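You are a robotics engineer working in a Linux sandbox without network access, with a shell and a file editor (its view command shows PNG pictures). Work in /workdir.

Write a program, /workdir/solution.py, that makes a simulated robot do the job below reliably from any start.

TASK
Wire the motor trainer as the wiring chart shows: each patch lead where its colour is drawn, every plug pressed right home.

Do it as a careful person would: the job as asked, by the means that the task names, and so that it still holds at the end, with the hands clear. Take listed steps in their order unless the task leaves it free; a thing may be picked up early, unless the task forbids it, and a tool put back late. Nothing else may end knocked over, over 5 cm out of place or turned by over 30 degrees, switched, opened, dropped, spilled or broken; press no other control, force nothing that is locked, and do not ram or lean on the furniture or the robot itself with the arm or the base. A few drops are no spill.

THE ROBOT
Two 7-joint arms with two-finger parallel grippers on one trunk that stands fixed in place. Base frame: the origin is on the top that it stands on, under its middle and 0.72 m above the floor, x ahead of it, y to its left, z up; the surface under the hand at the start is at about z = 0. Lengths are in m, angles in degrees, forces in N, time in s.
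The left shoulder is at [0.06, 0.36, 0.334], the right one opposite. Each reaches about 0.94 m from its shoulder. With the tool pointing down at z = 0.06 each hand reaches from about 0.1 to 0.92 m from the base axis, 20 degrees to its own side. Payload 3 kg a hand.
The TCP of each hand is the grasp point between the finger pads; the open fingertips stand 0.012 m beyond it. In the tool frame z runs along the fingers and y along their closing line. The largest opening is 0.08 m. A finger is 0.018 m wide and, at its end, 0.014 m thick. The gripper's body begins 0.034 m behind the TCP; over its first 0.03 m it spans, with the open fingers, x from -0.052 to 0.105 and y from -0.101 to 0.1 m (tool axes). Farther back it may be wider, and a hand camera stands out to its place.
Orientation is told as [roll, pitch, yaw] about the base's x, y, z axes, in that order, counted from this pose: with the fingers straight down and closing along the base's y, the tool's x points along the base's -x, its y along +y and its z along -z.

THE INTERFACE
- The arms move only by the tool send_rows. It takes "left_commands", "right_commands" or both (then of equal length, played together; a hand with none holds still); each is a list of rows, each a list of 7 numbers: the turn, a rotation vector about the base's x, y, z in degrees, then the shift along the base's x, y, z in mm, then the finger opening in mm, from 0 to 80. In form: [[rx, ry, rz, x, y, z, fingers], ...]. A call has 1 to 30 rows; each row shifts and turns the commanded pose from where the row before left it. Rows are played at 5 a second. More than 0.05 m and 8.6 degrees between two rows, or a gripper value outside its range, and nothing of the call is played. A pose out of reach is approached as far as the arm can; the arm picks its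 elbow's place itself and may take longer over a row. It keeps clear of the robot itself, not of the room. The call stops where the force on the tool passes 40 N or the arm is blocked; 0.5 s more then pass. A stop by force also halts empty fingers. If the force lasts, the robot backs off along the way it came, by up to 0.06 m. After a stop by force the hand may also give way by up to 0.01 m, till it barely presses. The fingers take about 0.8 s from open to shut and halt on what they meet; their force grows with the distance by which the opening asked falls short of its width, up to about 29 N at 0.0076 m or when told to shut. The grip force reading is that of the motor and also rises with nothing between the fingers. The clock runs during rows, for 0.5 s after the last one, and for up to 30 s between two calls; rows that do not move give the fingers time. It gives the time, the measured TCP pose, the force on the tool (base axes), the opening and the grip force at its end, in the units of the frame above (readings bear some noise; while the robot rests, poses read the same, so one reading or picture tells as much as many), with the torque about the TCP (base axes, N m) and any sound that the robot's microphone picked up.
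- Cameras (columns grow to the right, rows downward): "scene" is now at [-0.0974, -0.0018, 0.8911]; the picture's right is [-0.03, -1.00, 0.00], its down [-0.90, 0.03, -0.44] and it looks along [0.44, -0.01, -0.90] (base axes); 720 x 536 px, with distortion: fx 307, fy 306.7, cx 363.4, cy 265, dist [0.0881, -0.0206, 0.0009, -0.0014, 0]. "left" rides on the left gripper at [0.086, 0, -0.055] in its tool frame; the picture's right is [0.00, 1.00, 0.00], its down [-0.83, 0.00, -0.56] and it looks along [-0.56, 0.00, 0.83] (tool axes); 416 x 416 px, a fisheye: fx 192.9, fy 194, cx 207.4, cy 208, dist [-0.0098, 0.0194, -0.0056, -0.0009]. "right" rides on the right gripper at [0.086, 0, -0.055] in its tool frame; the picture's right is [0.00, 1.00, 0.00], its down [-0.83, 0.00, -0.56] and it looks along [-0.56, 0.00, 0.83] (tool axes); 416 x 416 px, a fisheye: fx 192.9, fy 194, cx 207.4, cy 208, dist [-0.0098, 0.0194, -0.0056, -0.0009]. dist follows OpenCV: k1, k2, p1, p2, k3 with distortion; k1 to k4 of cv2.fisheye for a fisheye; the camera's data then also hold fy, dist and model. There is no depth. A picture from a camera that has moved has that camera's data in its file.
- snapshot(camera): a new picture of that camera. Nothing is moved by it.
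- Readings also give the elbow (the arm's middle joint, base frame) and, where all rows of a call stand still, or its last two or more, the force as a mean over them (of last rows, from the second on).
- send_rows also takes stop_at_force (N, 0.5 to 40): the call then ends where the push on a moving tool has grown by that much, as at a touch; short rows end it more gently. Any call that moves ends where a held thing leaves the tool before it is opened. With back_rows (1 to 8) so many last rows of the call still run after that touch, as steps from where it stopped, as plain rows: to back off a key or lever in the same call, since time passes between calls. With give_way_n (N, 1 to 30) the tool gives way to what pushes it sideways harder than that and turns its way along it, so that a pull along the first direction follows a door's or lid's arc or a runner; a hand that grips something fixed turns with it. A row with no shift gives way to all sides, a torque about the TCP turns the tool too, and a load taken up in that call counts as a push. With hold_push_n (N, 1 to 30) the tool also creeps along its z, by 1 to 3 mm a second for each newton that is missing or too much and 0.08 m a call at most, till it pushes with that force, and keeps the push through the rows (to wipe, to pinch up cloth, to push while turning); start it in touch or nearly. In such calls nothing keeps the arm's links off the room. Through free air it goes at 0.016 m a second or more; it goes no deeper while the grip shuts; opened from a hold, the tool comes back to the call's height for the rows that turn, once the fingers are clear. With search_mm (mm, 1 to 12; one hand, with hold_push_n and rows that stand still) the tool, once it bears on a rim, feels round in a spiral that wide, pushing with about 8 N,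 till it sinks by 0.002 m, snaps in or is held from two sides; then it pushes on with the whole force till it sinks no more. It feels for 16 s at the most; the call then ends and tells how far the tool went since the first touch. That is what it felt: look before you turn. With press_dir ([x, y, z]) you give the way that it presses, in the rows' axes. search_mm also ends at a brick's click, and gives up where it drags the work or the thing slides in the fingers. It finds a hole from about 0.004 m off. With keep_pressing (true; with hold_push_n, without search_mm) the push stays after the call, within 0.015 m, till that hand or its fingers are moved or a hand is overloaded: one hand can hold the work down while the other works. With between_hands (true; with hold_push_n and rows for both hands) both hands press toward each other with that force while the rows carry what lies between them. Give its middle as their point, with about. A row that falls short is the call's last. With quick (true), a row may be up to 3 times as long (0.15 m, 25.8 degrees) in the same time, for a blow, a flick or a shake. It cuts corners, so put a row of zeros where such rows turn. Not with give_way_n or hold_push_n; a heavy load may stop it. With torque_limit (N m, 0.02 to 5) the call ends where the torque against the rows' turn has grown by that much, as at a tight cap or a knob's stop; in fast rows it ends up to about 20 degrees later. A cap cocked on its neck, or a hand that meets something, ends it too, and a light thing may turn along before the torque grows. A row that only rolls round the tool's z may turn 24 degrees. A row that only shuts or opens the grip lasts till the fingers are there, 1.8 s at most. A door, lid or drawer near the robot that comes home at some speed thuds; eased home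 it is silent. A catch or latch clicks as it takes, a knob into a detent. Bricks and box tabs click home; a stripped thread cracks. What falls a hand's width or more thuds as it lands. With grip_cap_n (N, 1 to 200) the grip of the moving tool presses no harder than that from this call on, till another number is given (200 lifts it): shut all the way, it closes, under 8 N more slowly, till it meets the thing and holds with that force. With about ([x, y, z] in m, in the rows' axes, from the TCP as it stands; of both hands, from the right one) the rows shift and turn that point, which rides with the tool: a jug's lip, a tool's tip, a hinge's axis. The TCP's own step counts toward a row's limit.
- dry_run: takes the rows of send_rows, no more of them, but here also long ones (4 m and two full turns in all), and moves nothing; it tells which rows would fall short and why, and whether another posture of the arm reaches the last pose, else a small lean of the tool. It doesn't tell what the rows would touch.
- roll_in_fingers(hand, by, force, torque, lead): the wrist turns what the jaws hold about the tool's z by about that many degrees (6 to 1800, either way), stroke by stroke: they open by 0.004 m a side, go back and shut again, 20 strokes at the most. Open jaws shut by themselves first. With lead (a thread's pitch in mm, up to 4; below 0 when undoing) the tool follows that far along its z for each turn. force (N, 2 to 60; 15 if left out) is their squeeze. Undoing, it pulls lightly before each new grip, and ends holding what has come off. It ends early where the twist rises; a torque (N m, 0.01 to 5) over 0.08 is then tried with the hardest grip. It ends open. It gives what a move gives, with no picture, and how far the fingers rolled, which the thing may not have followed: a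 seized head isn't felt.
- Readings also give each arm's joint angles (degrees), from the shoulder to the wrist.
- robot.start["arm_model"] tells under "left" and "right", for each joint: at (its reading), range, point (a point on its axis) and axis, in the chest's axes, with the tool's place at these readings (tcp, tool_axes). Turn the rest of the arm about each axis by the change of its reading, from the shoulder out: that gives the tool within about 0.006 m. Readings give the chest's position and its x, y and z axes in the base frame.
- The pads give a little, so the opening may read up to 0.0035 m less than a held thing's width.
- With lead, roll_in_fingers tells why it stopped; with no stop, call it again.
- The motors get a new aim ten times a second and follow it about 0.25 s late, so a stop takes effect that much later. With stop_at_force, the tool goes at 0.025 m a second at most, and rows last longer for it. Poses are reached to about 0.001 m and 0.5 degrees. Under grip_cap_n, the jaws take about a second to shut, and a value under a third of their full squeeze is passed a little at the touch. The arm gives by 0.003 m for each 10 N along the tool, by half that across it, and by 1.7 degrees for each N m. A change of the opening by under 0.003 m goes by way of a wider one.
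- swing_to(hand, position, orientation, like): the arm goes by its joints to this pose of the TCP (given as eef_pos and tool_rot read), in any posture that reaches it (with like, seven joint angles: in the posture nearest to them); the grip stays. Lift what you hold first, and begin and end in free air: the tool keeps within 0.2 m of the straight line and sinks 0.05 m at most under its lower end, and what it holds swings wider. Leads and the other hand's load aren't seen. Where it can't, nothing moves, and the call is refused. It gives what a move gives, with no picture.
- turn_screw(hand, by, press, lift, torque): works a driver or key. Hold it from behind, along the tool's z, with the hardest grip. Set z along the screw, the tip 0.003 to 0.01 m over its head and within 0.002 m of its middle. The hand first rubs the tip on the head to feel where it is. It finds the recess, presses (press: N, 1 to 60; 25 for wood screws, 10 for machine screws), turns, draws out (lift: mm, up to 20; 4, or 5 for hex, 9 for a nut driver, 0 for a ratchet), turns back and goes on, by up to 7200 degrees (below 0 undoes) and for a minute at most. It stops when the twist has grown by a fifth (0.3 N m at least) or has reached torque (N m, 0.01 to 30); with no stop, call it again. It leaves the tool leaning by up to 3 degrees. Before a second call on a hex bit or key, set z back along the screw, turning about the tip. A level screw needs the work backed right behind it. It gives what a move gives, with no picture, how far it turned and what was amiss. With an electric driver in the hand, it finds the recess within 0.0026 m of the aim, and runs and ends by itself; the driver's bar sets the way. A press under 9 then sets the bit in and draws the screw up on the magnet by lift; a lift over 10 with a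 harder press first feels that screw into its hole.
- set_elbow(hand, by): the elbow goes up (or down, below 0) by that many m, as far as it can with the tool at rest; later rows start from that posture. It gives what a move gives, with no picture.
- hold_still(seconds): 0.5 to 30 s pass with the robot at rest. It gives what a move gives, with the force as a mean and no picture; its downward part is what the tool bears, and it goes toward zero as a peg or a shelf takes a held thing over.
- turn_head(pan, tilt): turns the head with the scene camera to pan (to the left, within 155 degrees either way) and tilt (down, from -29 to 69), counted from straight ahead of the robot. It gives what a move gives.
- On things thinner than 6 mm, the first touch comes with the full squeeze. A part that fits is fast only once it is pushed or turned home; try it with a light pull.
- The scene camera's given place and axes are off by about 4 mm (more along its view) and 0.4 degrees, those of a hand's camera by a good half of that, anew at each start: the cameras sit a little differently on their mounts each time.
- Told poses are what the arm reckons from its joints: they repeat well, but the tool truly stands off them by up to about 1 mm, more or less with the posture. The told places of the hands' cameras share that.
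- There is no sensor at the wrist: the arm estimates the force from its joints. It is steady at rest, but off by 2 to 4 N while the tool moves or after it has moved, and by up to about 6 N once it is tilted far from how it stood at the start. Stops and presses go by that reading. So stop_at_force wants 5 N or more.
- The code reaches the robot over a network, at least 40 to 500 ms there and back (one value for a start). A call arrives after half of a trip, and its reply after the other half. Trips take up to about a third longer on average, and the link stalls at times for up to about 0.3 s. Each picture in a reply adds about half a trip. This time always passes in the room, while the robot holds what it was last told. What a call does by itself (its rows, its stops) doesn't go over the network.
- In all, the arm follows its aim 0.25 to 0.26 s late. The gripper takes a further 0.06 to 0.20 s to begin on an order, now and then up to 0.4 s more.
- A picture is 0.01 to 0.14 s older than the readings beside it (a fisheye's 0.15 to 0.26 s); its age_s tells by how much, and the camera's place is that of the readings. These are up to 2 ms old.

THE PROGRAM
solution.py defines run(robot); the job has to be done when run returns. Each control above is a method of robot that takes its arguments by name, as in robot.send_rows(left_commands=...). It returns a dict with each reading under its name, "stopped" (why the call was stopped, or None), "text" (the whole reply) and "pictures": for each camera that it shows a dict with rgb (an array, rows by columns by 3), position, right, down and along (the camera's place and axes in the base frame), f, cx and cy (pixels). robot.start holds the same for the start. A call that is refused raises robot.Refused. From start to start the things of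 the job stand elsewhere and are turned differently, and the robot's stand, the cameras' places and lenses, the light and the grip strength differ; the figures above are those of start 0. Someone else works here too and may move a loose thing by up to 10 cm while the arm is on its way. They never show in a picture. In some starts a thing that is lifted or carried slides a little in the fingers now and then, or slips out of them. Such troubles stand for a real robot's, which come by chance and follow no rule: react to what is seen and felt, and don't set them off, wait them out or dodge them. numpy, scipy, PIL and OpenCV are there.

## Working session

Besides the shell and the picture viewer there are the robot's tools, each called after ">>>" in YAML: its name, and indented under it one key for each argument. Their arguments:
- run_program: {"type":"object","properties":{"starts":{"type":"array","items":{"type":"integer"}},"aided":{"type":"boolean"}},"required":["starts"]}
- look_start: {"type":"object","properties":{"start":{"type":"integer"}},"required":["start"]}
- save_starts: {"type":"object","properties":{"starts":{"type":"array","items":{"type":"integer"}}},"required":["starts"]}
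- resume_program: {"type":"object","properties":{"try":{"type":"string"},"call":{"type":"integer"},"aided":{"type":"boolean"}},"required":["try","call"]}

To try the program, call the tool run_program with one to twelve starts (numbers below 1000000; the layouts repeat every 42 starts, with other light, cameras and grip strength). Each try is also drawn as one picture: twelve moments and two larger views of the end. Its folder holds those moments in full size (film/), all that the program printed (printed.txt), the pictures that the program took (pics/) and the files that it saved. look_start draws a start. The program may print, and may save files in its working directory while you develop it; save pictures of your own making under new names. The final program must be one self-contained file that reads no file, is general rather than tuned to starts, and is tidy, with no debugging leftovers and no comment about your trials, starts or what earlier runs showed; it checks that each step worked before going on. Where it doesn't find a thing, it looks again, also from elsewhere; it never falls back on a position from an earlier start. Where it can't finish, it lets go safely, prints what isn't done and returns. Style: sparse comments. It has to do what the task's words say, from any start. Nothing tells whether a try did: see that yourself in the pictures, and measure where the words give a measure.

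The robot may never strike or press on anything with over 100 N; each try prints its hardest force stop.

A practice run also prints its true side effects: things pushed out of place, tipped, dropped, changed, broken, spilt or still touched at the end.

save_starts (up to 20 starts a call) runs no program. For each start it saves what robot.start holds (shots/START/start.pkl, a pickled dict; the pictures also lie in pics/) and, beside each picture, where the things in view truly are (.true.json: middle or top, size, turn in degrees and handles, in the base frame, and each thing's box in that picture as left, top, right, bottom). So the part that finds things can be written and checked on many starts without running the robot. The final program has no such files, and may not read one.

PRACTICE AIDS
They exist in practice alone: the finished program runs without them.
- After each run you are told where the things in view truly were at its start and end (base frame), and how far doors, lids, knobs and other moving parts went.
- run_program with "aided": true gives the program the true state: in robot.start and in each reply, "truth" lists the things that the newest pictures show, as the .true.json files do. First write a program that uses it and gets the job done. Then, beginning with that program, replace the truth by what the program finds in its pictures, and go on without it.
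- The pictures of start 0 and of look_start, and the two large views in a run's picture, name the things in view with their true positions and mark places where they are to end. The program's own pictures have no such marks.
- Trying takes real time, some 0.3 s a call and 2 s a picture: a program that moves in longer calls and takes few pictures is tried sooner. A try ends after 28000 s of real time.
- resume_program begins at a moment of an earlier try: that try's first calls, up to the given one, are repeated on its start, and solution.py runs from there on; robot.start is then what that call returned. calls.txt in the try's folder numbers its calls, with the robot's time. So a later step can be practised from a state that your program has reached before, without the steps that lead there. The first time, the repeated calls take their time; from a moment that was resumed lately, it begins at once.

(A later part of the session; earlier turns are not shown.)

```bash
cd /workdir && sed -n 1,440p src/d_task.py
```

```text
PARKED = np.radians([25, -20, -90, 103, -18, 82, 0])
HOLD = 0.021
CELL = 0.0015
Grasp = namedtuple("Grasp", "cost hand q p R gap down plug")


def holding(held, face, pin, side):
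    """The tool pose that puts a held plug at (face, pin), with the fingers closing along `side`."""
    R = frame(pin, side) @ frame(held.pin, Y).T
    return face - R @ held.face, R


def moved(plug, p, R):
    return Plug(p + R @ plug.face, R @ plug.pin, plug.score)


def relative(plug, p, R):
    return Plug((plug.face - p) @ R, plug.pin @ R, plug.score)


def finger_corners(gap):
    return np.array([(x, s * y, 0.012) for x in (-0.009, 0.009) for s in (-1, 1) for y in (gap / 2, gap / 2 + 0.014)])


UPRIGHT = Plug(HOLD * Z, Z)


class Job(Mover):
    def __init__(self, robot):
        super().__init__(robot)
        self.cameras = {name: Camera() for name in ("scene", *HANDS)}
        self.wiring = {}
        self.trainer_for = {}
        self.loose = {colour: [] for colour in COLOURS}
        self.ground = flat_grid(np.arange(0.04, 0.62, CELL), np.arange(-0.44, 0.52, CELL), 0.003)
        self.strewn = {colour: np.zeros(self.ground.shape[:2], bool) for colour in COLOURS}
        self.views = []
        self.held = {}
        self.width = {}
        self.missed = []
        self.tries = dict.fromkeys(COLOURS, 0)

    # Looking

    def view_of(self, picture, name):
        arms = [self.arms[h].spheres(self.joints(h)[None], self.gap(h)) for h in HANDS]
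        robot = np.concatenate([centres[0] for centres, _ in arms]), np.concatenate([radii for _, radii in arms])
        return View(picture, self.cameras[name], robot).survey(self.room)

    def look(self, name):
        return self.view_of(self.robot.snapshot(camera=name)["pictures"][name], name)

    def parked(self, hand):
        return norm(self.pose(hand)[0] - self.arms[hand].fk(PARKED[None])[0][0]) < 0.02

    def park(self, hand):
        if not self.parked(hand):
            self.swing(hand, PARKED, floor=0.2)

    def look_from(self, hand, q):
        self.park(OTHER[hand])
        self.swing(hand, q, floor=0.17)
        self.settle(hand)
        return self.look(hand)

    def viewpoint(self, target, away=0.24, along=-Z, earlier=()):
        """A hand and a posture from which its camera sees the target well, and not as it was seen before."""
        poses, costs = [], []
        for _ in range(300):
            sight = unit(along + np.r_[self.rng.normal(size=2) * 0.35, 0])
            R = frame(sight, heading(self.rng.uniform(0, 360))) @ turn(Y, self.rng.uniform(0, 28))
            eye = target - away * sight
            while self.room.trainer_distance(eye - R @ EYE) < (0.09 if self.room.filled else 0.04):
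                eye -= 0.01 * sight
            if self.room.distance(target + np.linspace(0.2, 1, 10)[:, None] * (eye - target)).min() > 0.003:
                repeat = max([0] + [1 - norm(unit(target - view.position) - sight) / 0.5 for view in earlier])
                poses.append((eye - R @ EYE, R))
                costs.append(8 * (1 - sight @ unit(along)) + 2 * (1 + R[2, 2]) + 0.4 * R[0, 0] + 3 * repeat
                             + 20 * (norm(eye - target) - away))
        order = np.argsort(costs)
        for batch in (order[:10], order[10:40], order[40:120]):
            best = (np.inf, None, None)
            for hand in HANDS if len(batch) else ():
                Q, cost = self.postures(hand, [poses[i] for i in batch], other=PARKED)
                cost += np.array(costs)[batch] + 0.5 * self.parked(hand)
                if cost.min() < best[0]:
                    best = (cost.min(), hand, Q[cost.argmin()])
            if best[1]:
                return best[1:]
        raise Trouble("no place to look from")

    def study(self):
        """Finds the trainer and the chart, reads the chart and measures the cameras on the sockets."""
        room = self.room
        view = self.view_of(self.robot.start["pictures"]["scene"], "scene")
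        for head in (None, None, (0, 60), (10, 52), (-10, 66)):
            room.trainer = find_trainer(view)
            if room.trainer is not None:
                learn_white(view, room)
            room.chart = find_chart(view)
            if self.parked("left") and room.trainer is not None and room.chart is not None:
                self.wiring = read_chart(view.survey(room), room.chart)
                if self.wiring:
                    break
            for hand in HANDS:
                if room.chart is None:
                    self.shift(hand, Z * max(0.36 - self.pose(hand)[0][2], 0))
                self.park(hand)
            if head:
                self.now = self.robot.turn_head(pan=head[0], tilt=head[1])
            view = self.look("scene")
        else:
            raise Trouble("the trainer or its chart could not be made out")
        for hand in HANDS:
            self.measure_camera(hand)
        room.trainer = np.mean(list(self.trainer_for.values()), 0)
        self.ground[room.trainer_distance(self.ground) < 0, 2] += SOCKET_TOP
        for side in (1, -1):
            self.views = self.views[-1:]
            self.survey(room.on_trainer((-0.06, 0.23 * side), 0), away=0.27)
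            for colour in COLOURS:
                if len(self.loose[colour]) < 2:
                    self.loose[colour] += self.search(colour, self.loose[colour])

    def measure_camera(self, hand):
        side = 1 if hand == "left" else -1
        views = []
        for yaw, pitch, height in ((0, 20, 0.17), (-60 * side, 20, 0.15), (0, 0, 0.15), (80 * side, 20, 0.15),
                                   (30, 10, 0.2), (-30, 10, 0.2), (0, 25, 0.14)):
            poses = []
            for change in (0, 15, -15, 30, -30):
                R = turn(Z, self.room.trainer[2] + yaw + change) @ turn(Y, pitch) @ DOWN
                for back in (0.01 + 0.002 * (20 - pitch), -0.02):
                    poses.append((self.room.on_trainer((0, 0), height) - back * unit(R[:, 0] * [1, 1, 0]), R))
            Q, cost = self.postures(hand, poses, other=PARKED)
            cost += 0.15 * np.arange(len(poses))
            if np.isfinite(cost.min()):
                views.append(self.look_from(hand, Q[cost.argmin()]))
            if len(views) >= 4:
                seen = find_trainer(views[0])
                pose = calibrate(views, self.room.trainer if seen is None else seen)
                if pose is not None:
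                    self.room.trainer = self.trainer_for[hand] = pose
                    learn_white(views[0], self.room)
                    self.views = [views[0].survey(self.room)]
                    return
        raise Trouble(f"the {hand} camera does not show the sockets")

    def survey(self, target, **options):
        view = self.look_from(*self.viewpoint(target, earlier=self.views, **options))
        self.views = self.views[-2:] + [view]
        self.note_cords(view)

    def note_cords(self, view):
        """Marks where each colour lies. Black cannot be told from the trainer's print and dark sides."""
        near = norm(self.ground - view.position) < 0.36
        near[near] = view.sees(self.ground[near], 0.004)
        for colour in COLOURS:
            marks = np.zeros(near.shape, np.uint8)
            marks[near] = view.read(view.likeness(colour), self.ground[near]) > (0.1 if colour == "black" else -0.3)
            if colour == "black":
                marks[self.room.trainer_distance(self.ground) < 0.012] = 0
            _, parts, stats, _ = cv2.connectedComponentsWithStats(marks)
            lead = stats[:, cv2.CC_STAT_AREA] > (70 if colour == "black" else 8)
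            lead[parts[cv2.distanceTransform(marks, cv2.DIST_L2, 3) > 7]] = False
            self.strewn[colour][near] = (lead[parts] & (marks > 0))[near]

    def inspect(self):
        """Looks at the sockets from three sides and notes which hold their plugs. Returns those that stand proud."""
        views, proud = [], []
        for along in ((0.25, -0.75, -1), (0.7, 0, -1), (0.25, 0.75, -1)):
            with suppress(Trouble):
                place = self.viewpoint(self.room.on_trainer((0, 0)), 0.24, np.array(along), views)
                views.append(self.look_from(*place))
        heights, self.popped = np.arange(0, 0.014, 0.001), False
        for colour, names in self.wiring.items():
            for name in names:
                socket = self.room.socket(name)
                clues = [(v, v.likeness(colour)) for v in views if unit(v.position - socket)[2] < 0.93]
                if clues:
                    total, most = plug_evidence(clues, socket + heights[:, None] * Z, np.tile(-Z, (len(heights), 1)))
                    fit = total / (most + 0.2)
                    note(name, colour, round(fit.max(), 2), fit.argmax(), round(most[0], 2))
                    if fit.max() < -0.1:
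                        self.room.filled.pop(name, None)
                    elif fit.max() > 0.25:
                        self.room.filled[name] = colour
                        if fit.max() > fit[:4].max() + 0.06:
                            proud.append(name)
        self.views = views
        return proud

    def seated(self, colour):
        return [name for name in self.wiring[colour] if name in self.room.filled]

    def cord_length(self, colour):
        return max(CORD, 2.25 * norm(np.subtract(*(SOCKETS[name] for name in self.wiring[colour]))))

    def hanging(self, colour):
        """The height at which a lead is carried with its other plug hanging clear of everything."""
        return self.cord_length(colour) + 0.17

    def search(self, colour, known=()):
        seated = [Plug(self.room.socket(name), -Z) for name in self.seated(colour)]
        known = [*known, *seated]

        def within(P):
            away = self.room.trainer_distance(P)
            ok = (self.room.in_trainer_frame(P)[:, 1] > -0.44) & (away < np.where(P[:, 2] < 0.03, 0.45, 0.09))
            for plug in known:
                ok &= norm(P - plug.middle) < self.cord_length(colour) + 0.06
            return ok

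        return find_plugs(self.views, colour, self.room, within, 2 - len(known), known)

    def locate(self, colour):
        """Looks for a lead's loose plugs, first where they were last seen and then all round."""
        seated = self.seated(colour)
        places = [self.room.on_trainer(xy, z) for xy, z in (
            ((-0.03, 0.22), 0), ((-0.03, -0.22), 0), ((0, 0), 0.04), ((-0.17, 0), 0), ((0.08, 0.2), 0),
            ((0.08, -0.2), 0), ((-0.12, 0.35), 0), ((-0.1, -0.33), 0))]
        marks = self.ground[self.strewn[colour]]
        if self.loose[colour]:
            last = np.mean([plug.middle for plug in self.loose[colour]], 0) * [1, 1, 0]
        else:
            last = np.median(marks, 0) if len(marks) else places[0]
        if seated:
            socket = self.room.socket(seated[0]) * [1, 1, 0]
            last = socket + unit(last - socket) * min(norm(last - socket), 0.85 * self.cord_length(colour))
        found = []
        for target in [last, last] + sorted(places, key=lambda place: norm(place - last)):
            if found:
                target = found[0].middle
            try:
                self.survey(target)
            except Trouble:
                continue
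            before, found = found, self.search(colour)
            if any(norm(a.middle - b.middle) < 0.015 for a, b in product(found, before)):
                break
        self.loose[colour] = found
        return found

    def lies_on(self, upper, lower):
        """Looks closely at where two leads meet, if they do. The lower one shows in more pieces."""
        near = cv2.dilate(self.strewn[lower].astype(np.uint8), np.ones((7, 7), np.uint8)) > 0
        contact = self.ground[near & self.strewn[upper]]
        if len(contact) > 2:
            with suppress(Trouble):
                middle = contact[norm(contact - contact.mean(0)).argmin()]
                view = self.look_from(*self.viewpoint(middle, away=0.14))
                note("CROSS", upper, pieces_by(view, upper, lower), lower, pieces_by(view, lower, upper))
                return pieces_by(view, lower, upper) > pieces_by(view, upper, lower)
        return False

    # Picking up

    def grasp_poses(self, colour, plug, towing):
        """Ways to take a plug from the side that leave room for the fingers, with their costs."""
        u = plug.pin
        if not towing and u[2] < -0.4 and min(plug.at(PIN)[2], self.room.trainer_distance(plug.at(PIN))) < 0.012:
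            return []
        downward = frame(u, -Z if abs(u[2]) < 0.97 else X)[:, 0]
        rolls = [0] if plug.at(0.01)[2] < 0.009 else [0, 15, -15, 35, -35, 60, -60, 90, -90]
        if towing:
            styles = list(product((1, -1), (0, -12, -24, -36, 12, 24, 36, 48)))
        else:
            styles = [(1, lean) for lean in (0, -10, -20, -32, 6, 12, 20)] + [(-1, lean) for lean in (-8, -18, -32)]
        rows = []
        for roll, (way, lean), bite in product(rolls, styles, (0.007, 0.0054, 0.0044, 0.0036, 0.003)):
            down = turn(u, roll) @ downward
            c, s = np.cos(np.radians(lean)), np.sin(np.radians(lean))
            R = frame(c * down + s * u, way * u)
            lowest = plug.face + (bite - 0.012 * c - 0.009 * abs(s)) * down
            spots = [(0.003 + 0.009 * c - 0.012 * s + (bite + RADIUS) * max(s / c, 0), (0.022, 0.015, 0.01))]
            spots += [(along - 0.009 * s, (0.024, 0.017)) for along in (-0.006, -0.02) if towing]
            cost = abs(lean) / 25 + abs(roll) / 60 + (0.007 - bite) * 100 + (0 if towing or way > 0 else 0.5)
            rows += [(cost + (gaps[0] - gap) * 50 + 0.4 * (towing and along > 0), lowest + along * u, R, gap, down)
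                     for along, gaps in spots for gap in gaps]
        others = [other.at(np.arange(0.012, -0.03, -0.004)) for plugs in self.loose.values() for other in plugs
                  if 0.006 < norm(other.middle - plug.middle) < 0.1]
        others = np.concatenate(others + [np.full((1, 3), 9.0)])
        cords = self.ground[np.any([self.strewn[c] & (c != colour and not self.seated(c)) for c in COLOURS], 0)]
        cords = cords[norm(cords - plug.face) < 0.06]
        shapes = {gap: (hand_spheres(gap)[FINGERS], finger_corners(gap)) for gap in {row[3] for row in rows}}
        cost, p, R, gap = (np.array([row[i] for row in rows]) for i in range(4))
        balls, corners = (np.array([shapes[g][i] for g in gap]) for i in range(2))
        P, tips = (p[:, None] + a[..., :3] @ np.swapaxes(R, 1, 2) for a in (balls, corners))
        floor = np.minimum(tips[..., 2], self.room.trainer_distance(tips)).min(1)
        free = (self.room.distance(P) - balls[..., 3]).min(1)
        beside = (norm(P[:, :, None] - others).min(2) - balls[..., 3] - RADIUS).min(1)
        local = np.abs((cords - p[:, None]) @ R)
        caught = ((local[..., 0] < 0.01) & (local[..., 1] < gap[:, None] / 2 + 0.014) & (local[..., 2] < 0.014)).sum(1)
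        cost += np.maximum(0.003 - beside, 0) * 200 + 2 * ramp(caught, 2, 12)
        for point in self.missed:
            cost += 2.5 * (norm(p - point) < 0.009)
        cost[(floor < 0.0007) | (free < 0.0012) | (beside < -0.001)] = np.inf
        best = {}
        for i in np.argsort(cost)[:np.isfinite(cost).sum()]:
            best.setdefault(R[i].tobytes(), (cost[i], *rows[i][1:]))
        return list(best.values())

    def plan_grasp(self, colour, plug, hands, towing=False):
        options = self.grasp_poses(colour, plug, towing)[:24]
        best = None
        for hand in hands if options else ():
            Q, costs = self.postures(hand, [o[1:3] for o in options], gap=0.022, other=PARKED)
            costs += [o[0] for o in options]
            for i in np.argsort(costs)[:np.isfinite(costs).sum()]:
                _, p, R, gap, down = options[i]
                q = self.follow(hand, Q[i], p - 0.06 * down, R)
                if q is not None and self.clearance(hand, q[None], gap, PARKED)[0] > 0.003:
                    if best is None or costs[i] < best.cost:
                        best = Grasp(costs[i], hand, q, p, R, gap, down, plug)
                    break
        return best

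    def aim_at(self, colour, grasp, towing):
        """Takes a last look from just above the plug and corrects the grasp."""
        hand = grasp.hand
        for _ in range(3):
            self.go_above(grasp)
            self.settle(hand)
            view = self.look(hand)
            clues = [(v, v.likeness(colour)) for v in self.views[-2:] + [view]]
            plug = fit_plug(clues, grasp.plug, self.room)
            total, most = plug_evidence(clues[-1:], plug.face[None], plug.pin[None])
            if total[0] < (0.3 if colour == "black" else 0.45) * max(most[0], 0.5):
                self.views = [view]
                self.loose[colour] = self.search(colour)
                if not self.loose[colour]:
                    raise Trouble(f"the {colour} plug is not where it was")
                plug = min(self.loose[colour], key=lambda p: norm(p.face - grasp.plug.face))
            self.loose[colour] = [p for p in self.loose[colour] if norm(p.middle - plug.middle) > 0.01] + [plug]
            before, grasp = grasp, self.plan_grasp(colour, plug, [hand], towing)
            if grasp is None:
                self.missed.append(before.p)
                raise Trouble(f"no room to take the {colour} plug")
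            if norm(grasp.p - before.p) < 0.015 and np.abs(grasp.q - before.q)[3:].max() < 0.5:
                return grasp
        self.go_above(grasp)
        return grasp

    def go_above(self, grasp):
        self.park(OTHER[grasp.hand])
        if abs(self.opening[grasp.hand] - grasp.gap) > 0.001:
            self.grip(grasp.hand, grasp.gap)
        self.swing(grasp.hand, grasp.q, floor=0.15)

    def pick(self, colour, grasp, height, by_cord=False):
        hand, plug = grasp.hand, grasp.plug
        self.views = []
        self.missed.append(grasp.p)
        self.line(hand, grasp.p - 0.022 * grasp.down, grasp.R, grasp.gap)
        if self.line(hand, grasp.p, stop_at_force=7):
            if norm(self.pose(hand)[0] - grasp.p) > 0.0037:
                raise Trouble(f"the fingers met something beside the {colour} plug")
            self.shift(hand, -0.0004 * grasp.down)
        width = self.width[hand] = self.grip(hand, 0)
        held = relative(plug, *self.pose(hand))
        by_pin = held.face @ held.pin < -0.005
        least, most = (0.001, 0.0052) if by_cord else (0.0022, 0.0052) if by_pin else (0.008, 0.0135)
        if not least < width < most:
            raise Trouble(f"the {colour} plug was missed")
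        self.missed.pop()
        self.loose[colour] = [other for other in self.loose[colour] if other is not plug]
        self.held[hand] = Plug(held.face * [1, 0, 1], unit(held.pin * [1, 0, 1]))
        self.shift(hand, -0.04 * grasp.down)
        self.rise(hand, height)
        self.check_hold(hand)

    def drag_by_cord(self, colour):
        """Draws a lead whose plugs cannot be taken to a better place, by the cord next to one of them."""
        marks = self.ground[self.strewn[colour]]
        target = np.median(marks, 0) if len(marks) > 60 else self.room.on_trainer((0, 0))
        self.views = []
        for _ in range(3):
            self.survey(target, away=0.22)
        grasps = [self.plan_grasp(colour, piece, HANDS) for piece in find_cord(self.views, colour, self.room, self.rng)]
        if not any(grasps):
            raise Trouble(f"the {colour} lead cannot be taken anywhere")
        ends = np.array([plug.face for plug in self.loose[colour]] or [target])
        grasp = min(filter(None, grasps), key=lambda grasp: grasp.cost + 20 * norm(ends - grasp.p).min())
        self.go_above(grasp)
        self.pick(colour, grasp, 0.14, by_cord=True)
        held, end = self.held[grasp.hand], (ends[norm(ends - grasp.p).argmin()] - grasp.p) @ grasp.R
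        way = np.sign(end @ held.pin) * held.pin
        self.held[grasp.hand] = Plug(held.at(0.012) + min(norm(end), 0.08) * way, way)
        self.loose[colour] = []
        self.put_down(colour, grasp.hand)

    def check_hold(self, hand):
        if self.gap(hand) < 0.001:
            del self.held[hand]
            raise Trouble("a plug slipped out of the fingers")
        if abs(self.gap(hand) - self.width[hand]) > 0.002:
            raise Trouble("a plug slid in the fingers")

    # Laying down

    def tether(self, colour):
        """The point that the far end of the cord is tied to, and how far from it a hand may go."""
        if self.seated(colour):
            return dict(anchor=self.room.socket(self.seated(colour)[0]) + 0.045 * Z,
                        reach=self.cord_length(colour) - 0.04)
        return {}

    def good_places(self, colour, places, ahead=0.03):
        """Of pairs of a cost and a lying plug, yields the plugs that are clear of things and easy to take."""
        cords = np.any([self.strewn[c] for c in COLOURS if c != colour], 0)
        free = cv2.distanceTransform((~cords).astype(np.uint8), cv2.DIST_L2, 3) * CELL
        ranked = []
        for cost, plug in places:
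            P = plug.at(np.arange(ahead, -0.05, -0.01))
            if (P[:, :2] > (0.12, -0.41)).all() and (P[:, :2] < (0.55, 0.45)).all() and self.room.distance(P).min() > 0.03:
                i, j = np.round((P - self.ground[0, 0])[:, :2] / CELL).astype(int).T
                ranked.append((cost + 3 * ramp(free[i, j], 0.035, 0.005).mean(), plug))
        ranked = sorted(ranked, key=lambda pair: pair[0])
        for first in range(0, 100, 20):
            grasps = [(cost, self.plan_grasp(colour, plug, HANDS)) for cost, plug in ranked[first:first + 20]]
            rated = [(cost + grasp.cost, grasp.plug) for cost, grasp in grasps if grasp]
            yield from (plug for _, plug in sorted(rated, key=lambda pair: pair[0]))

    def put_down(self, colour, hand):
        """Lays the held plug where it is easy to take by its pin."""
        held, tether = self.held[hand], self.tether(colour)
        here = moved(held, *self.pose(hand))
        root = tether["anchor"] if tether else self.loose[colour][0].at(-BODY) if self.loose[colour] else here.at(-0.15)
        places = []
        for _ in range(500):
            way = heading(self.rng.uniform(0, 360))
            away = self.rng.uniform(0.1, self.cord_length(colour) - (0.06 if tether else -0.12))
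            face, bend = root * [1, 1, 0] + away * way + RADIUS * Z, self.rng.uniform(-60, 60)
            plug = Plug(face, turn(Z, bend) @ way)
            cramped = ramp(norm((face - self.arms[hand].points[1])[:2]), 0.38, 0.28)
            across = not tether and self.room.trainer_distance(np.linspace(here.face * [1, 1, 0], face, 8)).min() < 0
            effort = 4 * norm(face - here.face) + (bend / 60) ** 2 + 0.3 * norm(plug.pin - here.pin)
            places.append((effort + cramped + across, plug))
```

```bash
cd /workdir && sed -n 440,880p src/d_task.py
```

```text
            places.append((effort + cramped + across, plug))
        for place in self.good_places(colour, places):
            side = np.cross(Z, place.pin)
            poses = [holding(held, place.face, turn(side, dip) @ place.pin, sign * side)
                     for dip in sorted(range(-90, 91, 15), key=abs) for sign in (1, -1)]
            p, R = next((pose for pose in poses if pose[1][2, 2] < -0.8), min(poses, key=lambda pose: pose[1][2, 2]))
            ends = np.r_[finger_corners(0.02), held.at(np.array([PIN, 0, -BODY]))] @ R.T + p
            p = p + Z * (0.002 - (ends[:, 2] - np.r_[[0] * 8, 0.002, RADIUS, RADIUS]).min())
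            (q,), (cost,) = self.postures(hand, [(p, R)], gap=0.02, other=PARKED)
            height = max(self.pose(hand)[0][2] * (not tether), 0.12)
            descent = [(p + t * (height - p[2]) * Z, R) for t in (1, 0.75, 0.5, 0.25, 0)]
            q = self.lead_in(hand, descent, q, gap=0.02) if np.isfinite(cost) else None
            if q is not None and self.route(hand, q, floor=height - 0.05, **tether):
                self.swing(hand, q, floor=height - 0.05, **tether)
                self.line(hand, p + 0.015 * Z, R)
                self.line(hand, p, stop_at_force=7)
                self.loose[colour].append(place)
                self.let_go(hand, 0.14)
                return
        raise Trouble(f"no place to lay the {colour} plug")

    def trail(self, colour, hand, socket):
        """Lets the hanging plug down beside the trainer and draws it straight on the way to the socket."""
        target, length = self.room.socket(socket) * [1, 1, 0], self.cord_length(colour)
        places = []
        for yaw, away in product(range(0, 360, 10), (0.19, 0.21, 0.23)):
            plug = Plug(target + away * heading(yaw) + RADIUS * Z, heading(yaw))
            way = target + SOCKET_TOP * Z + np.arange(0.01, 0.15, 0.02)[:, None] * plug.pin
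            crowded = sum(ramp(norm(self.room.socket(name) - way).min(), 0.04, 0.015)
                          for name in NAMES if name != socket)
            near = ramp(self.room.trainer_distance(plug.at(-BODY - CONE)), 0.1, 0.04)
            if self.room.distance(plug.at(0.09)) > 0.03 and -0.4 < plug.at(0.07)[1] < 0.45:
                places.append((10 * (away - 0.19) + 1.5 * near + crowded, plug))
        for place in self.good_places(colour, places, ahead=0.07):
            away = norm((place.face - target)[:2])
            low = np.sqrt(max((length - 0.04) ** 2 - away ** 2, 0.125 ** 2))
            steps = ((away + 0.065, self.hanging(colour)), (away + 0.065, length + 0.05), (away + 0.04, length - 0.06),
                     (away - 0.08, low), (0, low), (0, 0.136))
            for R, q in self.plan_insertion(hand, socket, place.pin):
                points = [target + d * place.pin + z * Z for d, z in steps]
                q = self.lead_in(hand, [(p, R) for p in points], q)
                if q is not None and self.route(hand, q, self.hanging(colour) - 0.06):
                    self.swing(hand, q, floor=self.hanging(colour) - 0.06)
                    self.check_hold(hand)
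                    self.through(hand, points[1:], step=0.018)
                    self.loose[colour] = [place]
                    return R
        return self.go_over(hand, socket, floor=0.12)

    # Handing over

    def taking_way(self, plug, R, roll):
        """Poses that lead to the body of a plug held by the tool R: to look, to close in, to grip.

        The hand comes slantwise, with its camera uppermost, so that the cord runs out
        between the fingers at the back and is not folded against the plug.
        """
        poses, slant = [], 0.027 * ramp(plug.pin @ R[:, 2], 0.36, 0.14)
        for angle, back, over in ((90 * np.sign(roll), 0.065, 0.015), (roll, 0.06, slant), (roll, 0, 0)):
            tool = frame(plug.pin, turn(plug.pin, angle) @ R[:, 2])
            poses.append((plug.at(-HOLD - back) + over * tool[:, 0], tool))
        return poses

    def taking_roll(self, giver):
        """The turn about the plug that leaves room between the hands."""
        own, other, rooms = hand_spheres(0.004), hand_spheres(0.026), {}
        for roll in (135, 150):
            p, R = self.taking_way(self.held[giver], np.eye(3), roll)[-1]
            apart = norm((p + other[:, :3] @ R.T)[:, None] - own[:, :3]) - other[:, 3:] - own[:, 3]
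            rooms[roll] = min(apart[~FINGERS].min(), apart[:, ~FINGERS].min(), 0.012)
        return max(rooms, key=rooms.get)

    def plan_meeting(self, colour, giver):
        """Postures in which the giver shows the plug's rear end to the other hand."""
        taker, rng, tether = OTHER[giver], self.rng, self.tether(colour)
        length, held, roll = self.cord_length(colour), self.held[giver], self.taking_roll(giver)
        dip = 44 + 0.5 * np.degrees(np.arcsin(held.pin[2]))
        floor = 0.12 if tether else self.hanging(colour) - 0.08
        for _ in range(6):
            options = []
            while len(options) < 200:
                if tether:
                    face = tether["anchor"] + rng.uniform((-0.08, -0.14, 0.06), (0.16, 0.14, 0.15))
                else:
                    face = self.room.on_trainer((0, 0), floor + 0.06) + rng.uniform((0, -0.08, 0), (0.09, 0.08, 0.04))
                way = turn(Z, (90 if giver == "left" else -90) + rng.uniform(-45, 45))
                way = way @ turn(Y, dip + rng.uniform(-13, 13)) @ turn(X, rng.uniform(-30, 30))
                plug = Plug(face, way[:, 0])
                if tether and norm(plug.at(-0.07) - tether["anchor"]) > length - 0.09:
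                    continue
                give = min((holding(held, face, plug.pin, s * way[:, 1]) for s in (1, -1)), key=lambda pose: pose[1][2, 2])
                sign = rng.choice((1, -1))
                takes = self.taking_way(plug, give[1], sign * roll)[::-1]
                fall = unit(tether["anchor"] - plug.at(-0.06)) - Z if tether else -Z
                cost = 5 * (1 + frame(plug.pin, fall)[:, 0] @ takes[0][1][:, 0])
                for hand, (p, R) in ((giver, give), (taker, takes[0])):
                    wrist = p - 0.3 * R[:, 2]
                    cost += 15 * max(0.38 - norm(wrist - self.arms[hand].points[1]), 0) + 1 + R[2, 2]
                    cost += 20 * max(0.12 - self.room.distance(np.array([wrist, p - 0.07 * R[:, 2]])).min(), 0)
                options.append((cost, give, takes, sign))
            options = sorted(options, key=lambda option: option[0])[:45]
            Q, cost = self.postures(giver, [o[1] for o in options], other=PARKED)
            Q2, cost2 = self.postures(taker, [o[2][0] for o in options], gap=0.026, other=False)
            cost += cost2 + [0.5 * o[0] for o in options]
            for i in np.argsort(cost)[:np.isfinite(cost).sum()]:
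                _, (p, R), takes, sign = options[i]
                path, back = self.trace(taker, Q2[i], takes[1:]), self.follow(giver, Q[i], p - 0.06 * R[:, 2], R)
                if path is not None and back is not None and self.clearance(taker, path, 0.026, Q[i], True).min() > 0.008:
                    if self.route(giver, Q[i], floor, **tether) and self.route(taker, path[-1], 0.17, gap=0.026, other=Q[i]):
                        return Q[i], floor, path[-1], sign * roll
        raise Trouble("no place for the hands to meet")

    def see_in_hand(self, view, colour, hand):
        """Where the plug sits in a hand that holds its pin. The pads keep it in the tool's middle plane."""
        held, (p, R) = self.held[hand], self.pose(hand)
        view.dark[:] = 0
        clues, across = [(view, view.likeness(colour))], np.cross(held.pin, Y)

        def unpack(x):
            U = np.cos(x[:, 2:]) * held.pin + np.sin(x[:, 2:]) * across
            return p + (held.at(0.01) + (x[:, :1] - 0.01) * U + x[:, 1:2] * np.cross(U, Y)) @ R.T, U @ R.T

        for spread in np.array([(0.003, 0.003, 0.25), (0.004, 0.005, 1.2)]):
            def score(x, blur):
                return plug_evidence(clues, *unpack(x), blur)[0] - 0.01 * ((x / spread) ** 2).sum(1)

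            x, _ = climb(lambda x: score(x, 0.002), np.zeros(3), spread, 6, 300)
            x, _ = climb(lambda x: score(x, 0), x, (0.001, 0.001, 0.08), 7, 80)
            F, U = unpack(x[None])
            total, most = plug_evidence(clues, F, U)
            note("in hand", x, total[0] / max(most[0], 0.3))
            if total[0] > 0.35 * max(most[0], 0.3):
                self.held[hand] = relative(Plug(F[0], U[0]), p, R)
                if abs(x[2]) > 0.45:
                    raise Trouble(f"the {colour} plug has turned in the fingers")
                return Plug(F[0], U[0])
        raise Trouble(f"the {colour} plug is not to be seen in the hand")

    def hand_over(self, colour, giver):
        taker = OTHER[giver]
        q, floor, ready, roll = self.plan_meeting(colour, giver)
        self.swing(giver, q, floor=floor, **self.tether(colour))
        self.check_hold(giver)
        self.grip(taker, 0.026)
        self.swing(taker, ready, floor=0.17)
        self.settle(taker)
        self.check_hold(giver)
        plug = self.see_in_hand(self.look(taker), colour, giver)
        note("roll", roll)
        _, (near, R), (p, _) = self.taking_way(plug, self.pose(giver)[1], roll)
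        self.line(taker, near, R)
        self.line(taker, (near + p) / 2)
        if self.line(taker, p, stop_at_force=8):
            raise Trouble("the hands met something")
        self.width[taker] = self.grip(taker, 0)
        if not 0.009 < self.width[taker] < 0.0128:
            raise Trouble(f"the {colour} plug was not taken over")
        self.held[taker] = UPRIGHT
        del self.held[giver]
        self.grip(giver, 0.022)
        self.ease(giver, -0.06 * self.aim[giver][1][:, 2])
        self.park(giver)
        self.check_hold(taker)

    # Plugging in

    def plan_insertion(self, hand, socket, cord=np.zeros(3)):
        """Turns of the tool that suit a socket, best first, each with the posture high over it."""
        poses = [holding(UPRIGHT, self.room.socket(socket), -Z, heading(yaw)) for yaw in range(0, 360, 15)]
        Q, cost = self.postures(hand, poses, gap=0.02, other=PARKED, skip=socket)
        cost += [1.5 * R[:, 0] @ cord for _, R in poses]
        plans = [(poses[i][1], self.follow(hand, Q[i], poses[i][0] + 0.08 * Z, poses[i][1]))
                 for i in np.argsort(cost)[:min(np.isfinite(cost).sum(), 6)]]
        return [plan for plan in plans if plan[1] is not None]

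    def room_to_feel(self, socket, points, R):
        """Whether the fingers keep clear of other plugs with the TCP at these points."""
        fingers = hand_spheres(0.011)[FINGERS]
        return (self.room.distance(points[:, None] + fingers[:, :3] @ R.T, socket) - fingers[:, 3]).min(1) > 0.002

    def feel_home(self, hand, socket, R):
        """Where the TCP stands when the held plug is right home. The pin feels that height on the bare face."""
        home = self.home(hand, socket, R)
        self.line(hand, home + (PIN + 0.012) * Z, R, rest=1)
        view = self.look(hand)
        _, saturation, value = view.shade()
        ring = np.array([heading(angle) for angle in range(0, 360, 20)])
        spots = self.room.socket(socket) + 0.014 * ring[:, None] + 0.005 * ring
        bare = view.read(value - 2 * saturation, spots).min(1)
        bare += 3 * self.room_to_feel(socket, home + PIN * Z + 0.014 * ring, R)
        heights = []
        for _ in range(2):
            way = ring[bare.argmax()]
            bare -= ring @ way > 0.5
            self.line(hand, home + 0.014 * way + (PIN + 0.012) * Z)
            if not self.shift(hand, -0.022 * Z, step=0.0015, stop_at_force=6):
                raise Trouble("the held plug does not reach the trainer")
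            heights.append(self.pose(hand)[0][2] - PIN_FELT)
            self.shift(hand, 0.008 * Z)
        note("felt", np.array(heights) - home[2])
        if abs(min(heights) - home[2]) > 0.0055:
            raise Trouble("the plug has shifted in the fingers")
        return np.r_[home[:2], min(heights)]

    def press(self, hand, home):
        """Presses down until the plug bears, feeling for the hole if need be. Tells whether it went right home."""
        self.line(hand, home + (PIN + 0.005) * Z)
        self.line(hand, home - 0.011 * Z, stop_at_force=15)
        heard = self.now["text"]
        note("short", self.pose(hand)[0] - home, "snap" in heard)
        if self.pose(hand)[0][2] > home[2] + 0.01:
            self.send(hand, [[0] * 7] * 3, hold_push_n=14, search_mm=5, press_dir=[0, 0, -1])
            self.aim[hand] = self.pose(hand)
            heard += self.now["text"]
            note("short", self.pose(hand)[0] - home, "snap" in heard)
        if 0.0006 < self.pose(hand)[0][2] - home[2] < 0.01:
            self.line(hand, np.r_[self.pose(hand)[0][:2], home[2] - 0.011], stop_at_force=15)
            heard += self.now["text"]
            note("short", self.pose(hand)[0] - home, "snap" in heard)
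        if "snap" in heard and self.pose(hand)[0][2] < home[2] + 0.0012:
            return True
        self.pull(hand, np.r_[self.pose(hand)[0][:2], home[2] + PIN + 0.003])
        return False

    def pull(self, hand, p):
        """Draws the held plug out of its socket; the pop that this makes is no cause for alarm."""
        popped = self.popped
        self.line(hand, p, step=0.006)
        self.popped = popped

    def sweep(self, hand, socket, home, radius):
        """Draws the held plug's pin round a socket to push cords off it."""
        over, R = home + PIN * Z, self.aim[hand][1]
        points = [over]
        for angle in range(0, 600, 20):
            ray = over + np.linspace(0, radius * min(angle / 200, 1), 12)[:, None] * heading(angle)
            points.append(ray[max(np.cumprod(self.room_to_feel(socket, ray, R)).sum() - 1, 0)])
        self.through(hand, [*points, over + 0.003 * Z], step=0.008)

    def home(self, hand, socket, R):
        """Where the TCP stands when the plug that it holds is right home."""
        face = place_layout(self.trainer_for[hand])[NAMES.index(socket)]
        return np.r_[face[:2], SOCKET_TOP] - R @ UPRIGHT.face

    def go_over(self, hand, socket, cord=np.zeros(3), **limits):
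        for R, q in self.plan_insertion(hand, socket, cord):
            if self.route(hand, q, **limits):
                self.swing(hand, q, **limits)
                return R
        raise Trouble(f"no room over socket {socket}")

    def draw_in(self, colour, hand, socket):
        """Comes to the socket from beyond the lead's other plug, so that the slack trails behind the hand."""
        limits = dict(floor=0.12, **self.tether(colour))
        over = self.room.socket(socket) * [1, 1, 0] + 0.136 * Z
        span = (limits["anchor"] - over) * [1, 1, 0]
        for (R, q), beyond in product(self.plan_insertion(hand, socket, unit(span))[:3], (0.08, 0.05)):
            q = self.lead_in(hand, [(over + t * (span + beyond * unit(span)), R) for t in (1, 0.5, 0)], q)
            if q is not None and self.route(hand, q, **limits):
                self.swing(hand, q, **limits)
                self.line(hand, over, R, step=0.015)
                return R
        return self.go_over(hand, socket, unit(span), **limits)

    def insert(self, colour, hand, socket):
        """Plugs in the held plug. Where a cord keeps it from going home, that is swept aside."""
        limits = dict(floor=0.12, **self.tether(colour))
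        R = (self.draw_in if self.seated(colour) else self.trail)(colour, hand, socket)
        for _ in range(3):
            self.check_hold(hand)
            home = self.feel_home(hand, socket, R)
            for radius in (0, 0.018, 0.03):
                self.check_hold(hand)
                if radius:
                    self.sweep(hand, socket, home, radius)
                    self.look(hand)
                if self.press(hand, home):
                    self.room.filled[socket] = colour
                    self.tries[colour] = 0
                    return self.let_go(hand, self.loop_height(colour), aside=0.03 * R[:, 0])
            self.rise(hand, 0.15)
            R = self.go_over(hand, socket, R[:, 0], **limits)
        raise Trouble(f"the {colour} plug did not go into socket {socket}")

    def plug_anew(self, socket):
        """Pulls a plug out and puts it in again. If the lead's other plug is loose, it comes to lie elsewhere."""
        colour = self.room.filled[socket]
        hands = [hand for hand in HANDS[::1 if SOCKETS[socket][1] > 0 else -1] if self.plan_insertion(hand, socket)]
        if not hands:
            raise Trouble(f"no room over socket {socket}")
        hand = hands[0]
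        self.park(OTHER[hand])
        self.grip(hand, 0.02)
        home = self.home(hand, socket, self.go_over(hand, socket, floor=0.17))
        self.line(hand, home + 0.04 * Z)
        self.line(hand, home + 0.002 * Z, stop_at_force=8)
        self.width[hand] = self.grip(hand, 0)
        if self.width[hand] < 0.006:
            del self.room.filled[socket]
        if not 0.009 < self.width[hand] < 0.0135:
            raise Trouble(f"the plug in socket {socket} was missed")
        self.pull(hand, self.pose(hand)[0] + 0.03 * Z)
        del self.room.filled[socket]
        self.held[hand], self.loose[colour] = UPRIGHT, []
        self.rise(hand, 0.13 if self.seated(colour) else self.hanging(colour))
        self.insert(colour, hand, socket)

    def loop_height(self, colour):
        """The height over which the fingers cannot catch in a plugged lead."""
        return 0.13 + self.cord_length(colour) / 2

    def let_go(self, hand, height, aside=np.zeros(3)):
        self.held.pop(hand, None)
        self.aim[hand] = self.pose(hand)
        self.grip(hand, 0.02)
        self.ease(hand, 0.025 * Z)
        if aside.any() and self.way_is_free(hand, 0.035 * Z + aside):
            self.ease(hand, 0.035 * Z + aside)
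        self.rise(hand, height, gently=True)
        self.settle(hand)
        self.views = [self.look(hand)]

    # The whole job

    def seat_plug(self, colour):
        plugs, seated = self.loose[colour], self.seated(colour)
        note(colour, [(p.face, p.pin, round(p.score, 2)) for p in plugs])
        free = [name for name in self.wiring[colour] if name not in self.room.filled]
        options = []
        for plug in plugs:
            socket = min(free, key=lambda name: norm(self.room.socket(name) - plug.face) - 3 * abs(SOCKETS[name][1]))
            grasp = self.plan_grasp(colour, plug, [hand for hand in HANDS if self.plan_insertion(OTHER[hand], socket)])
            options += [(grasp.cost, grasp, socket)] if grasp else []
        if min([np.inf] + [option[0] for option in options]) > 3:
            grasps = [self.plan_grasp(colour, plug, HANDS, towing=True) for plug in plugs]
            options += [(grasp.cost + 2, grasp, None) for grasp in grasps if grasp]
        cost, grasp, socket = min(options, key=lambda option: option[0], default=(np.inf, None, None))
        note("cost", cost, socket)
        self.tries[colour] += 1
        if grasp is None or self.tries[colour] % 4 == 0 or (seated and cost > 7):
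            return self.plug_anew(seated[0]) if seated else self.drag_by_cord(colour)
        grasp = self.aim_at(colour, grasp, towing=socket is None)
        self.pick(colour, grasp, 0.11 if seated or socket is None else self.hanging(colour))
        if socket is None:
            return self.put_down(colour, grasp.hand)
        self.hand_over(colour, grasp.hand)
        self.insert(colour, OTHER[grasp.hand], socket)

    def withdraw(self, hand):
        """Opens a hand, backs it away and parks it, as far as that can be done."""
        self.held.pop(hand, None)
        if self.parked(hand):
            return
        self.aim[hand] = p, R = self.pose(hand)
        if self.opening[hand] == 0:
            self.grip(hand, self.gap(hand) + 0.008)
        for way in (-R[:, 2], Z - R[:, 2], Z):
            q = self.follow(hand, self.joints(hand), p + 0.05 * unit(way), R)
            if q is not None and np.diff(self.clearance(hand, np.array([self.joints(hand), q])))[0] > -0.002:
                with suppress(Trouble):
                    self.ease(hand, 0.05 * unit(way))
                    break
        for height in (0.3, 0.35, 0.4):
            with suppress(Trouble):
                self.rise(hand, height, gently=True)
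                self.grip(hand, 0.079)
                return self.park(hand)
        with suppress(Trouble):
            self.shift(hand, Z * max(0.42 - self.pose(hand)[0][2], 0), stop_at_force=35)
            self.hop(hand, PARKED)

    def recover(self, colour):
        """Frees the hands after a step has failed."""
        for hand in sorted(HANDS, key=lambda h: h in self.held):
            if hand in self.held and self.gap(hand) > 0.001:
                self.aim[hand] = self.pose(hand)
                with suppress(Trouble):
                    self.put_down(colour, hand)
            self.withdraw(hand)
        self.views = []

    def urgency(self, colour):
        """Lower for the lead that should be seen to sooner."""
        if self.seated(colour):
            return 0.3 * self.tries[colour] - 1
        places = [plug.face for plug in self.loose[colour]]
        away = self.room.trainer_distance(np.array(places)).mean() if places else 0.5
        return away + 2 * self.cord_length(colour) + 0.15 * self.tries[colour]

    def choose(self, todo):
        """Locates the most urgent lead or, where others lie across it, the uppermost of them."""
        colour, passed = min(todo, key=self.urgency), []
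        while colour:
            passed.append(colour)
            self.locate(colour)
            others = [c for c in todo if c not in passed and self.tries[c] < 6]
            colour = next((c for c in others if self.lies_on(c, colour)), None)
        return passed[-1]

    def attempt(self, colour, step, *arguments):
        try:
            step(*arguments)
        except Trouble as trouble:
            print(trouble)
            self.recover(colour)

    def work(self):
        self.study()
        note(self.wiring, self.room.trainer, self.room.chart, {c: len(p) for c, p in self.loose.items()})
        redone, checked = set(), False
        for _ in range(70):
            if self.popped:
                self.inspect()
            todo = [colour for colour in COLOURS if len(self.seated(colour)) < 2 and self.tries[colour] < 10]
            if todo:
                colour, checked = self.choose(todo), False
                self.attempt(colour, self.seat_plug, colour)
            elif checked:
                break
            else:
                proud = [name for name in self.inspect() if name not in redone]
                for name in proud:
                    self.attempt(self.room.filled[name], self.plug_anew, name)
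                redone, checked = redone | set(proud), not proud
        for hand in HANDS:
            self.withdraw(hand)
        self.look("scene")
        for colour, names in self.wiring.items():
            if len(self.seated(colour)) < 2:
                print(f"Not done: the {colour} lead does not join {names[0]} and {names[1]}.")


def run(robot):
    Job(robot).work()
```

```bash
cd /workdir && cat dev.py; cat off.py; cat lg.py; cat tr.sh tb.sh; ls runs | tail -20
```

```text
class Spy:
    """Development only: logs every call."""
    def __init__(self, robot):
        self.r = robot; self.start = robot.start; self.Refused = robot.Refused
        self.log = []; self.last = robot.start; self.n = 0; self.job = None; self.states = {}
        self.out = open('trace.txt', 'w')
        import time; self.time = time; self.t0 = time.time()
    def note(self, *a):
        with np.printoptions(precision=4, suppress=True, linewidth=300, legacy='1.25'):
            print('[%d %.0fs %.0fr]' % (self.n, self.last.get('clock', 0), self.time.time() - self.t0), *a, file=self.out); self.out.flush()
    def keep(self):
        import pickle, zlib
        def plain(v):
            if isinstance(v, (Plug, Room, Arm, Camera)): return ('@', type(v).__name__, {k: plain(x) for k, x in v.__dict__.items() if k != 'grid'})
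            if isinstance(v, dict): return {k: plain(x) for k, x in v.items() if k not in ('pictures', 'truth')}
            if isinstance(v, list): return [plain(x) for x in v]
            return v
        self.states[self.n] = zlib.compress(pickle.dumps({k: plain(v) for k, v in self.job.__dict__.items() if k not in ('robot', 'views', 'ground')}))
    def __getattr__(self, name):
        def call(**k):
            import sys
            f = sys._getframe(1); names = []
            while f and f.f_code.co_name not in ('run', 'work'): names.append(f.f_code.co_name); f = f.f_back
            tag = '>'.join(n for n in names[::-1] if n not in ('seat_plug', 'look', 'send', 'look_from', 'shift', '_seat', 'wire', 'attempt', '_study', 'hop'))
            try: r = getattr(self.r, name)(**k)
            except self.Refused as e:
                self.keep(); self.note('REFUSED', name, tag, str(e)[:300], k if name == 'swing_to' else ''); raise
            self.n += 1
            if name == 'snapshot':
                self.keep()
                self.log.append((tag, k['camera'], dict(pictures=r['pictures'], n=self.n)))
                self.note('snap', len(self.log) - 1, k['camera'], tag)
            else:
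                self.last = r
                h = k.get('hand') or ('left' if 'left_commands' in k else 'right')
                heard = [l for l in r['text'].split('\n') if 'heard' in l]
                self.note('   ', tag, h[0], r[h + '_eef_pos'], [round(a) for a in r[h + '_tool_rot']], 'F', r[h + '_ft_force'], 'gap', r[h + '_finger_gap'], *heard, (r['stopped'] or '')[:90], *[l[:200] for l in r['text'].split('\n') if 'short' in l or 'reach' in l])
            return r
        return call
    def save(self):
        import pickle
        self.keep()
        pickle.dump(self.log, open('log.pkl', 'wb')); pickle.dump(self.states, open('states.pkl', 'wb'))


def revive(blob):
    import pickle, zlib
    def back(v):
        if isinstance(v, tuple) and len(v) == 3 and isinstance(v[0], str) and v[0] == '@':
            o = globals()[v[1]].__new__(globals()[v[1]]); o.__dict__.update(back(v[2]))
            if v[1] == 'Camera': o.grid = None
            return o
        if isinstance(v, dict): return {k: back(x) for k, x in v.items()}
        if isinstance(v, list): return [back(x) for x in v]
        return v
    d = back(pickle.loads(zlib.decompress(blob)))
    class R: start = dict(d['now'], arm_model=None)
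    job = Job.__new__(Job)
    real = Mover.__init__; Mover.__init__ = lambda s, r: None
    Job.__init__(job, None); Mover.__init__ = real
    job.barred = {h: [] for h in HANDS}; job.popped = False; job.__dict__.update(d); job.views = []
    if job.room.trainer is not None: job.ground[job.room.trainer_distance(job.ground) < 0, 2] += SOCKET_TOP
    return job


RESUME = None
LIMIT = 999
CAP = 2200
CLOSE = False
FORCE = None
class Stop(BaseException): pass
_seat0 = Job.seat_plug
def _seat(self, *a, **k):
    global LIMIT, FORCE
    LIMIT -= 1
    if LIMIT < 0 or self.now.get('clock', 0) > CAP: raise Stop()
    if isinstance(self.robot, Spy): self.robot.keep(); note('=====', *a)
    if FORCE:
        f, FORCE = FORCE, None
        return f(self)
    return _seat0(self, *a, **k)
Job.seat_plug = _seat
_trouble = Trouble.__init__
def _tr(self, *a):
    _trouble(self, *a)
    if 'SPY' in globals(): SPY.note('TROUBLE', *a); SPY.states.setdefault(SPY.n, None) or SPY.keep()
Trouble.__init__ = _tr
def run(robot):
    global note, SPY
    SPY = spy = Spy(robot); note = spy.note
    try:
        if RESUME:
            import base64
            spy.job = job = revive(base64.b64decode(RESUME[1])); job.robot = spy; spy.n = RESUME[0]
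            job.study = lambda: None
            job.study = type('S', (), {'__call__': lambda s: job.__dict__.pop('study')})()
        else: spy.job = job = Job(spy)
        job.work()
    except Stop: pass
    except Exception:
        import traceback; spy.note(traceback.format_exc()); print(traceback.format_exc()[-300:])
    spy.save()

# offline access to a logged run: from off import *; job,view=at('runs/X',snap_index)
import pickle,numpy as np
exec(''.join(open('/workdir/'+f).read() for f in ('src/a_core.py','src/b_vision.py','src/c_motion.py','src/d_task.py','dev.py')))
note=lambda *a:print(*a)
np.set_printoptions(precision=4,suppress=True,linewidth=200,legacy='1.25')
_c={}
def load(run):
    if run not in _c: _c[run]=pickle.load(open(run+'/log.pkl','rb')),pickle.load(open(run+'/states.pkl','rb'))
    return _c[run]
def state(run,n):
    j=revive(load(run)[1][n]); j.robot=None; return j
def at(run,i):
    t,c,r=load(run)[0][i]; j=state(run,r['n']); return j,j.view_of(r['pictures'][c],c)
_st=state
def state(run,n):
    j=_st(run,n)
    j.__dict__.setdefault('barred',{h:[] for h in HANDS})
    return j
# lg.py "run:n1,n2.. run2:n.." ncols scale : first snapshot at or after each call number
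import sys,pickle,numpy as np
from grid import *
ims=[];lb=[]
for part in sys.argv[1].split():
    run,ns=part.split(':'); L=pickle.load(open('runs/'+run.replace('_','_start')+'/log.pkl','rb'))
    for n in ns.split(','):
        t,c,r=next((l for l in L if l[2]['n']>=int(n)),L[-1])[:3]; im=r['pictures'][c]['rgb'][...,::-1]
        if c=='scene': im=cv2.resize(im[60:340,220:500],(416,416),interpolation=cv2.INTER_CUBIC)
        ims.append(im); lb.append(f"{run} {r['n']} {t} {c[0]}")
grid(ims,int(sys.argv[2]) if len(sys.argv)>2 else 4,'v/a.png',float(sys.argv[3]) if len(sys.argv)>3 else 1,lb)
#!/bin/sh
# tr.sh RUN from to : compact trace
awk -v a=${2:-0} -v b=${3:-99999} '{n=substr($1,2)+0; if (substr($1,1,1)!="[" || (n>=a && n<=b)) print}' $1/trace.txt | grep -v -e 'settle' -e '>park>' -e '^  ' -e "^\[[^]]*\] {" | sed -e 's/ [0-9]*r\]/]/' -e 's/    */ /g' -e 's/array//g' -e 's/stopped in row.*hand): //' | cut -c1-${4:-170}
#!/bin/sh
# tb.sh RUN : troubles with their context
for d in runs/$1_start*; do echo "== ${d##*start}: $(grep -c ===== $d/trace.txt) steps"; awk '/=====/{c=$NF} /passed its limit/{print "   40N", $1, $4, $5} /TROUBLE/{split(prev,a," "); sub(/ [0-9]*s [0-9]*r\] TROUBLE/,"]"); print c, $0, "<", a[4]} !/TROUBLE/{prev=$0}' $d/trace.txt | head -${2:-12} | cut -c1-110; done
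025_start5
025_start9
026_start10
026_start13
026_start14
026_start3
027_start14
027_start15
027_start18
027_start19
027_start2
027_start27
027_start3
027_start7
028_start11
028_start19
028_start20
028_start25
028_start38
028_start7
```

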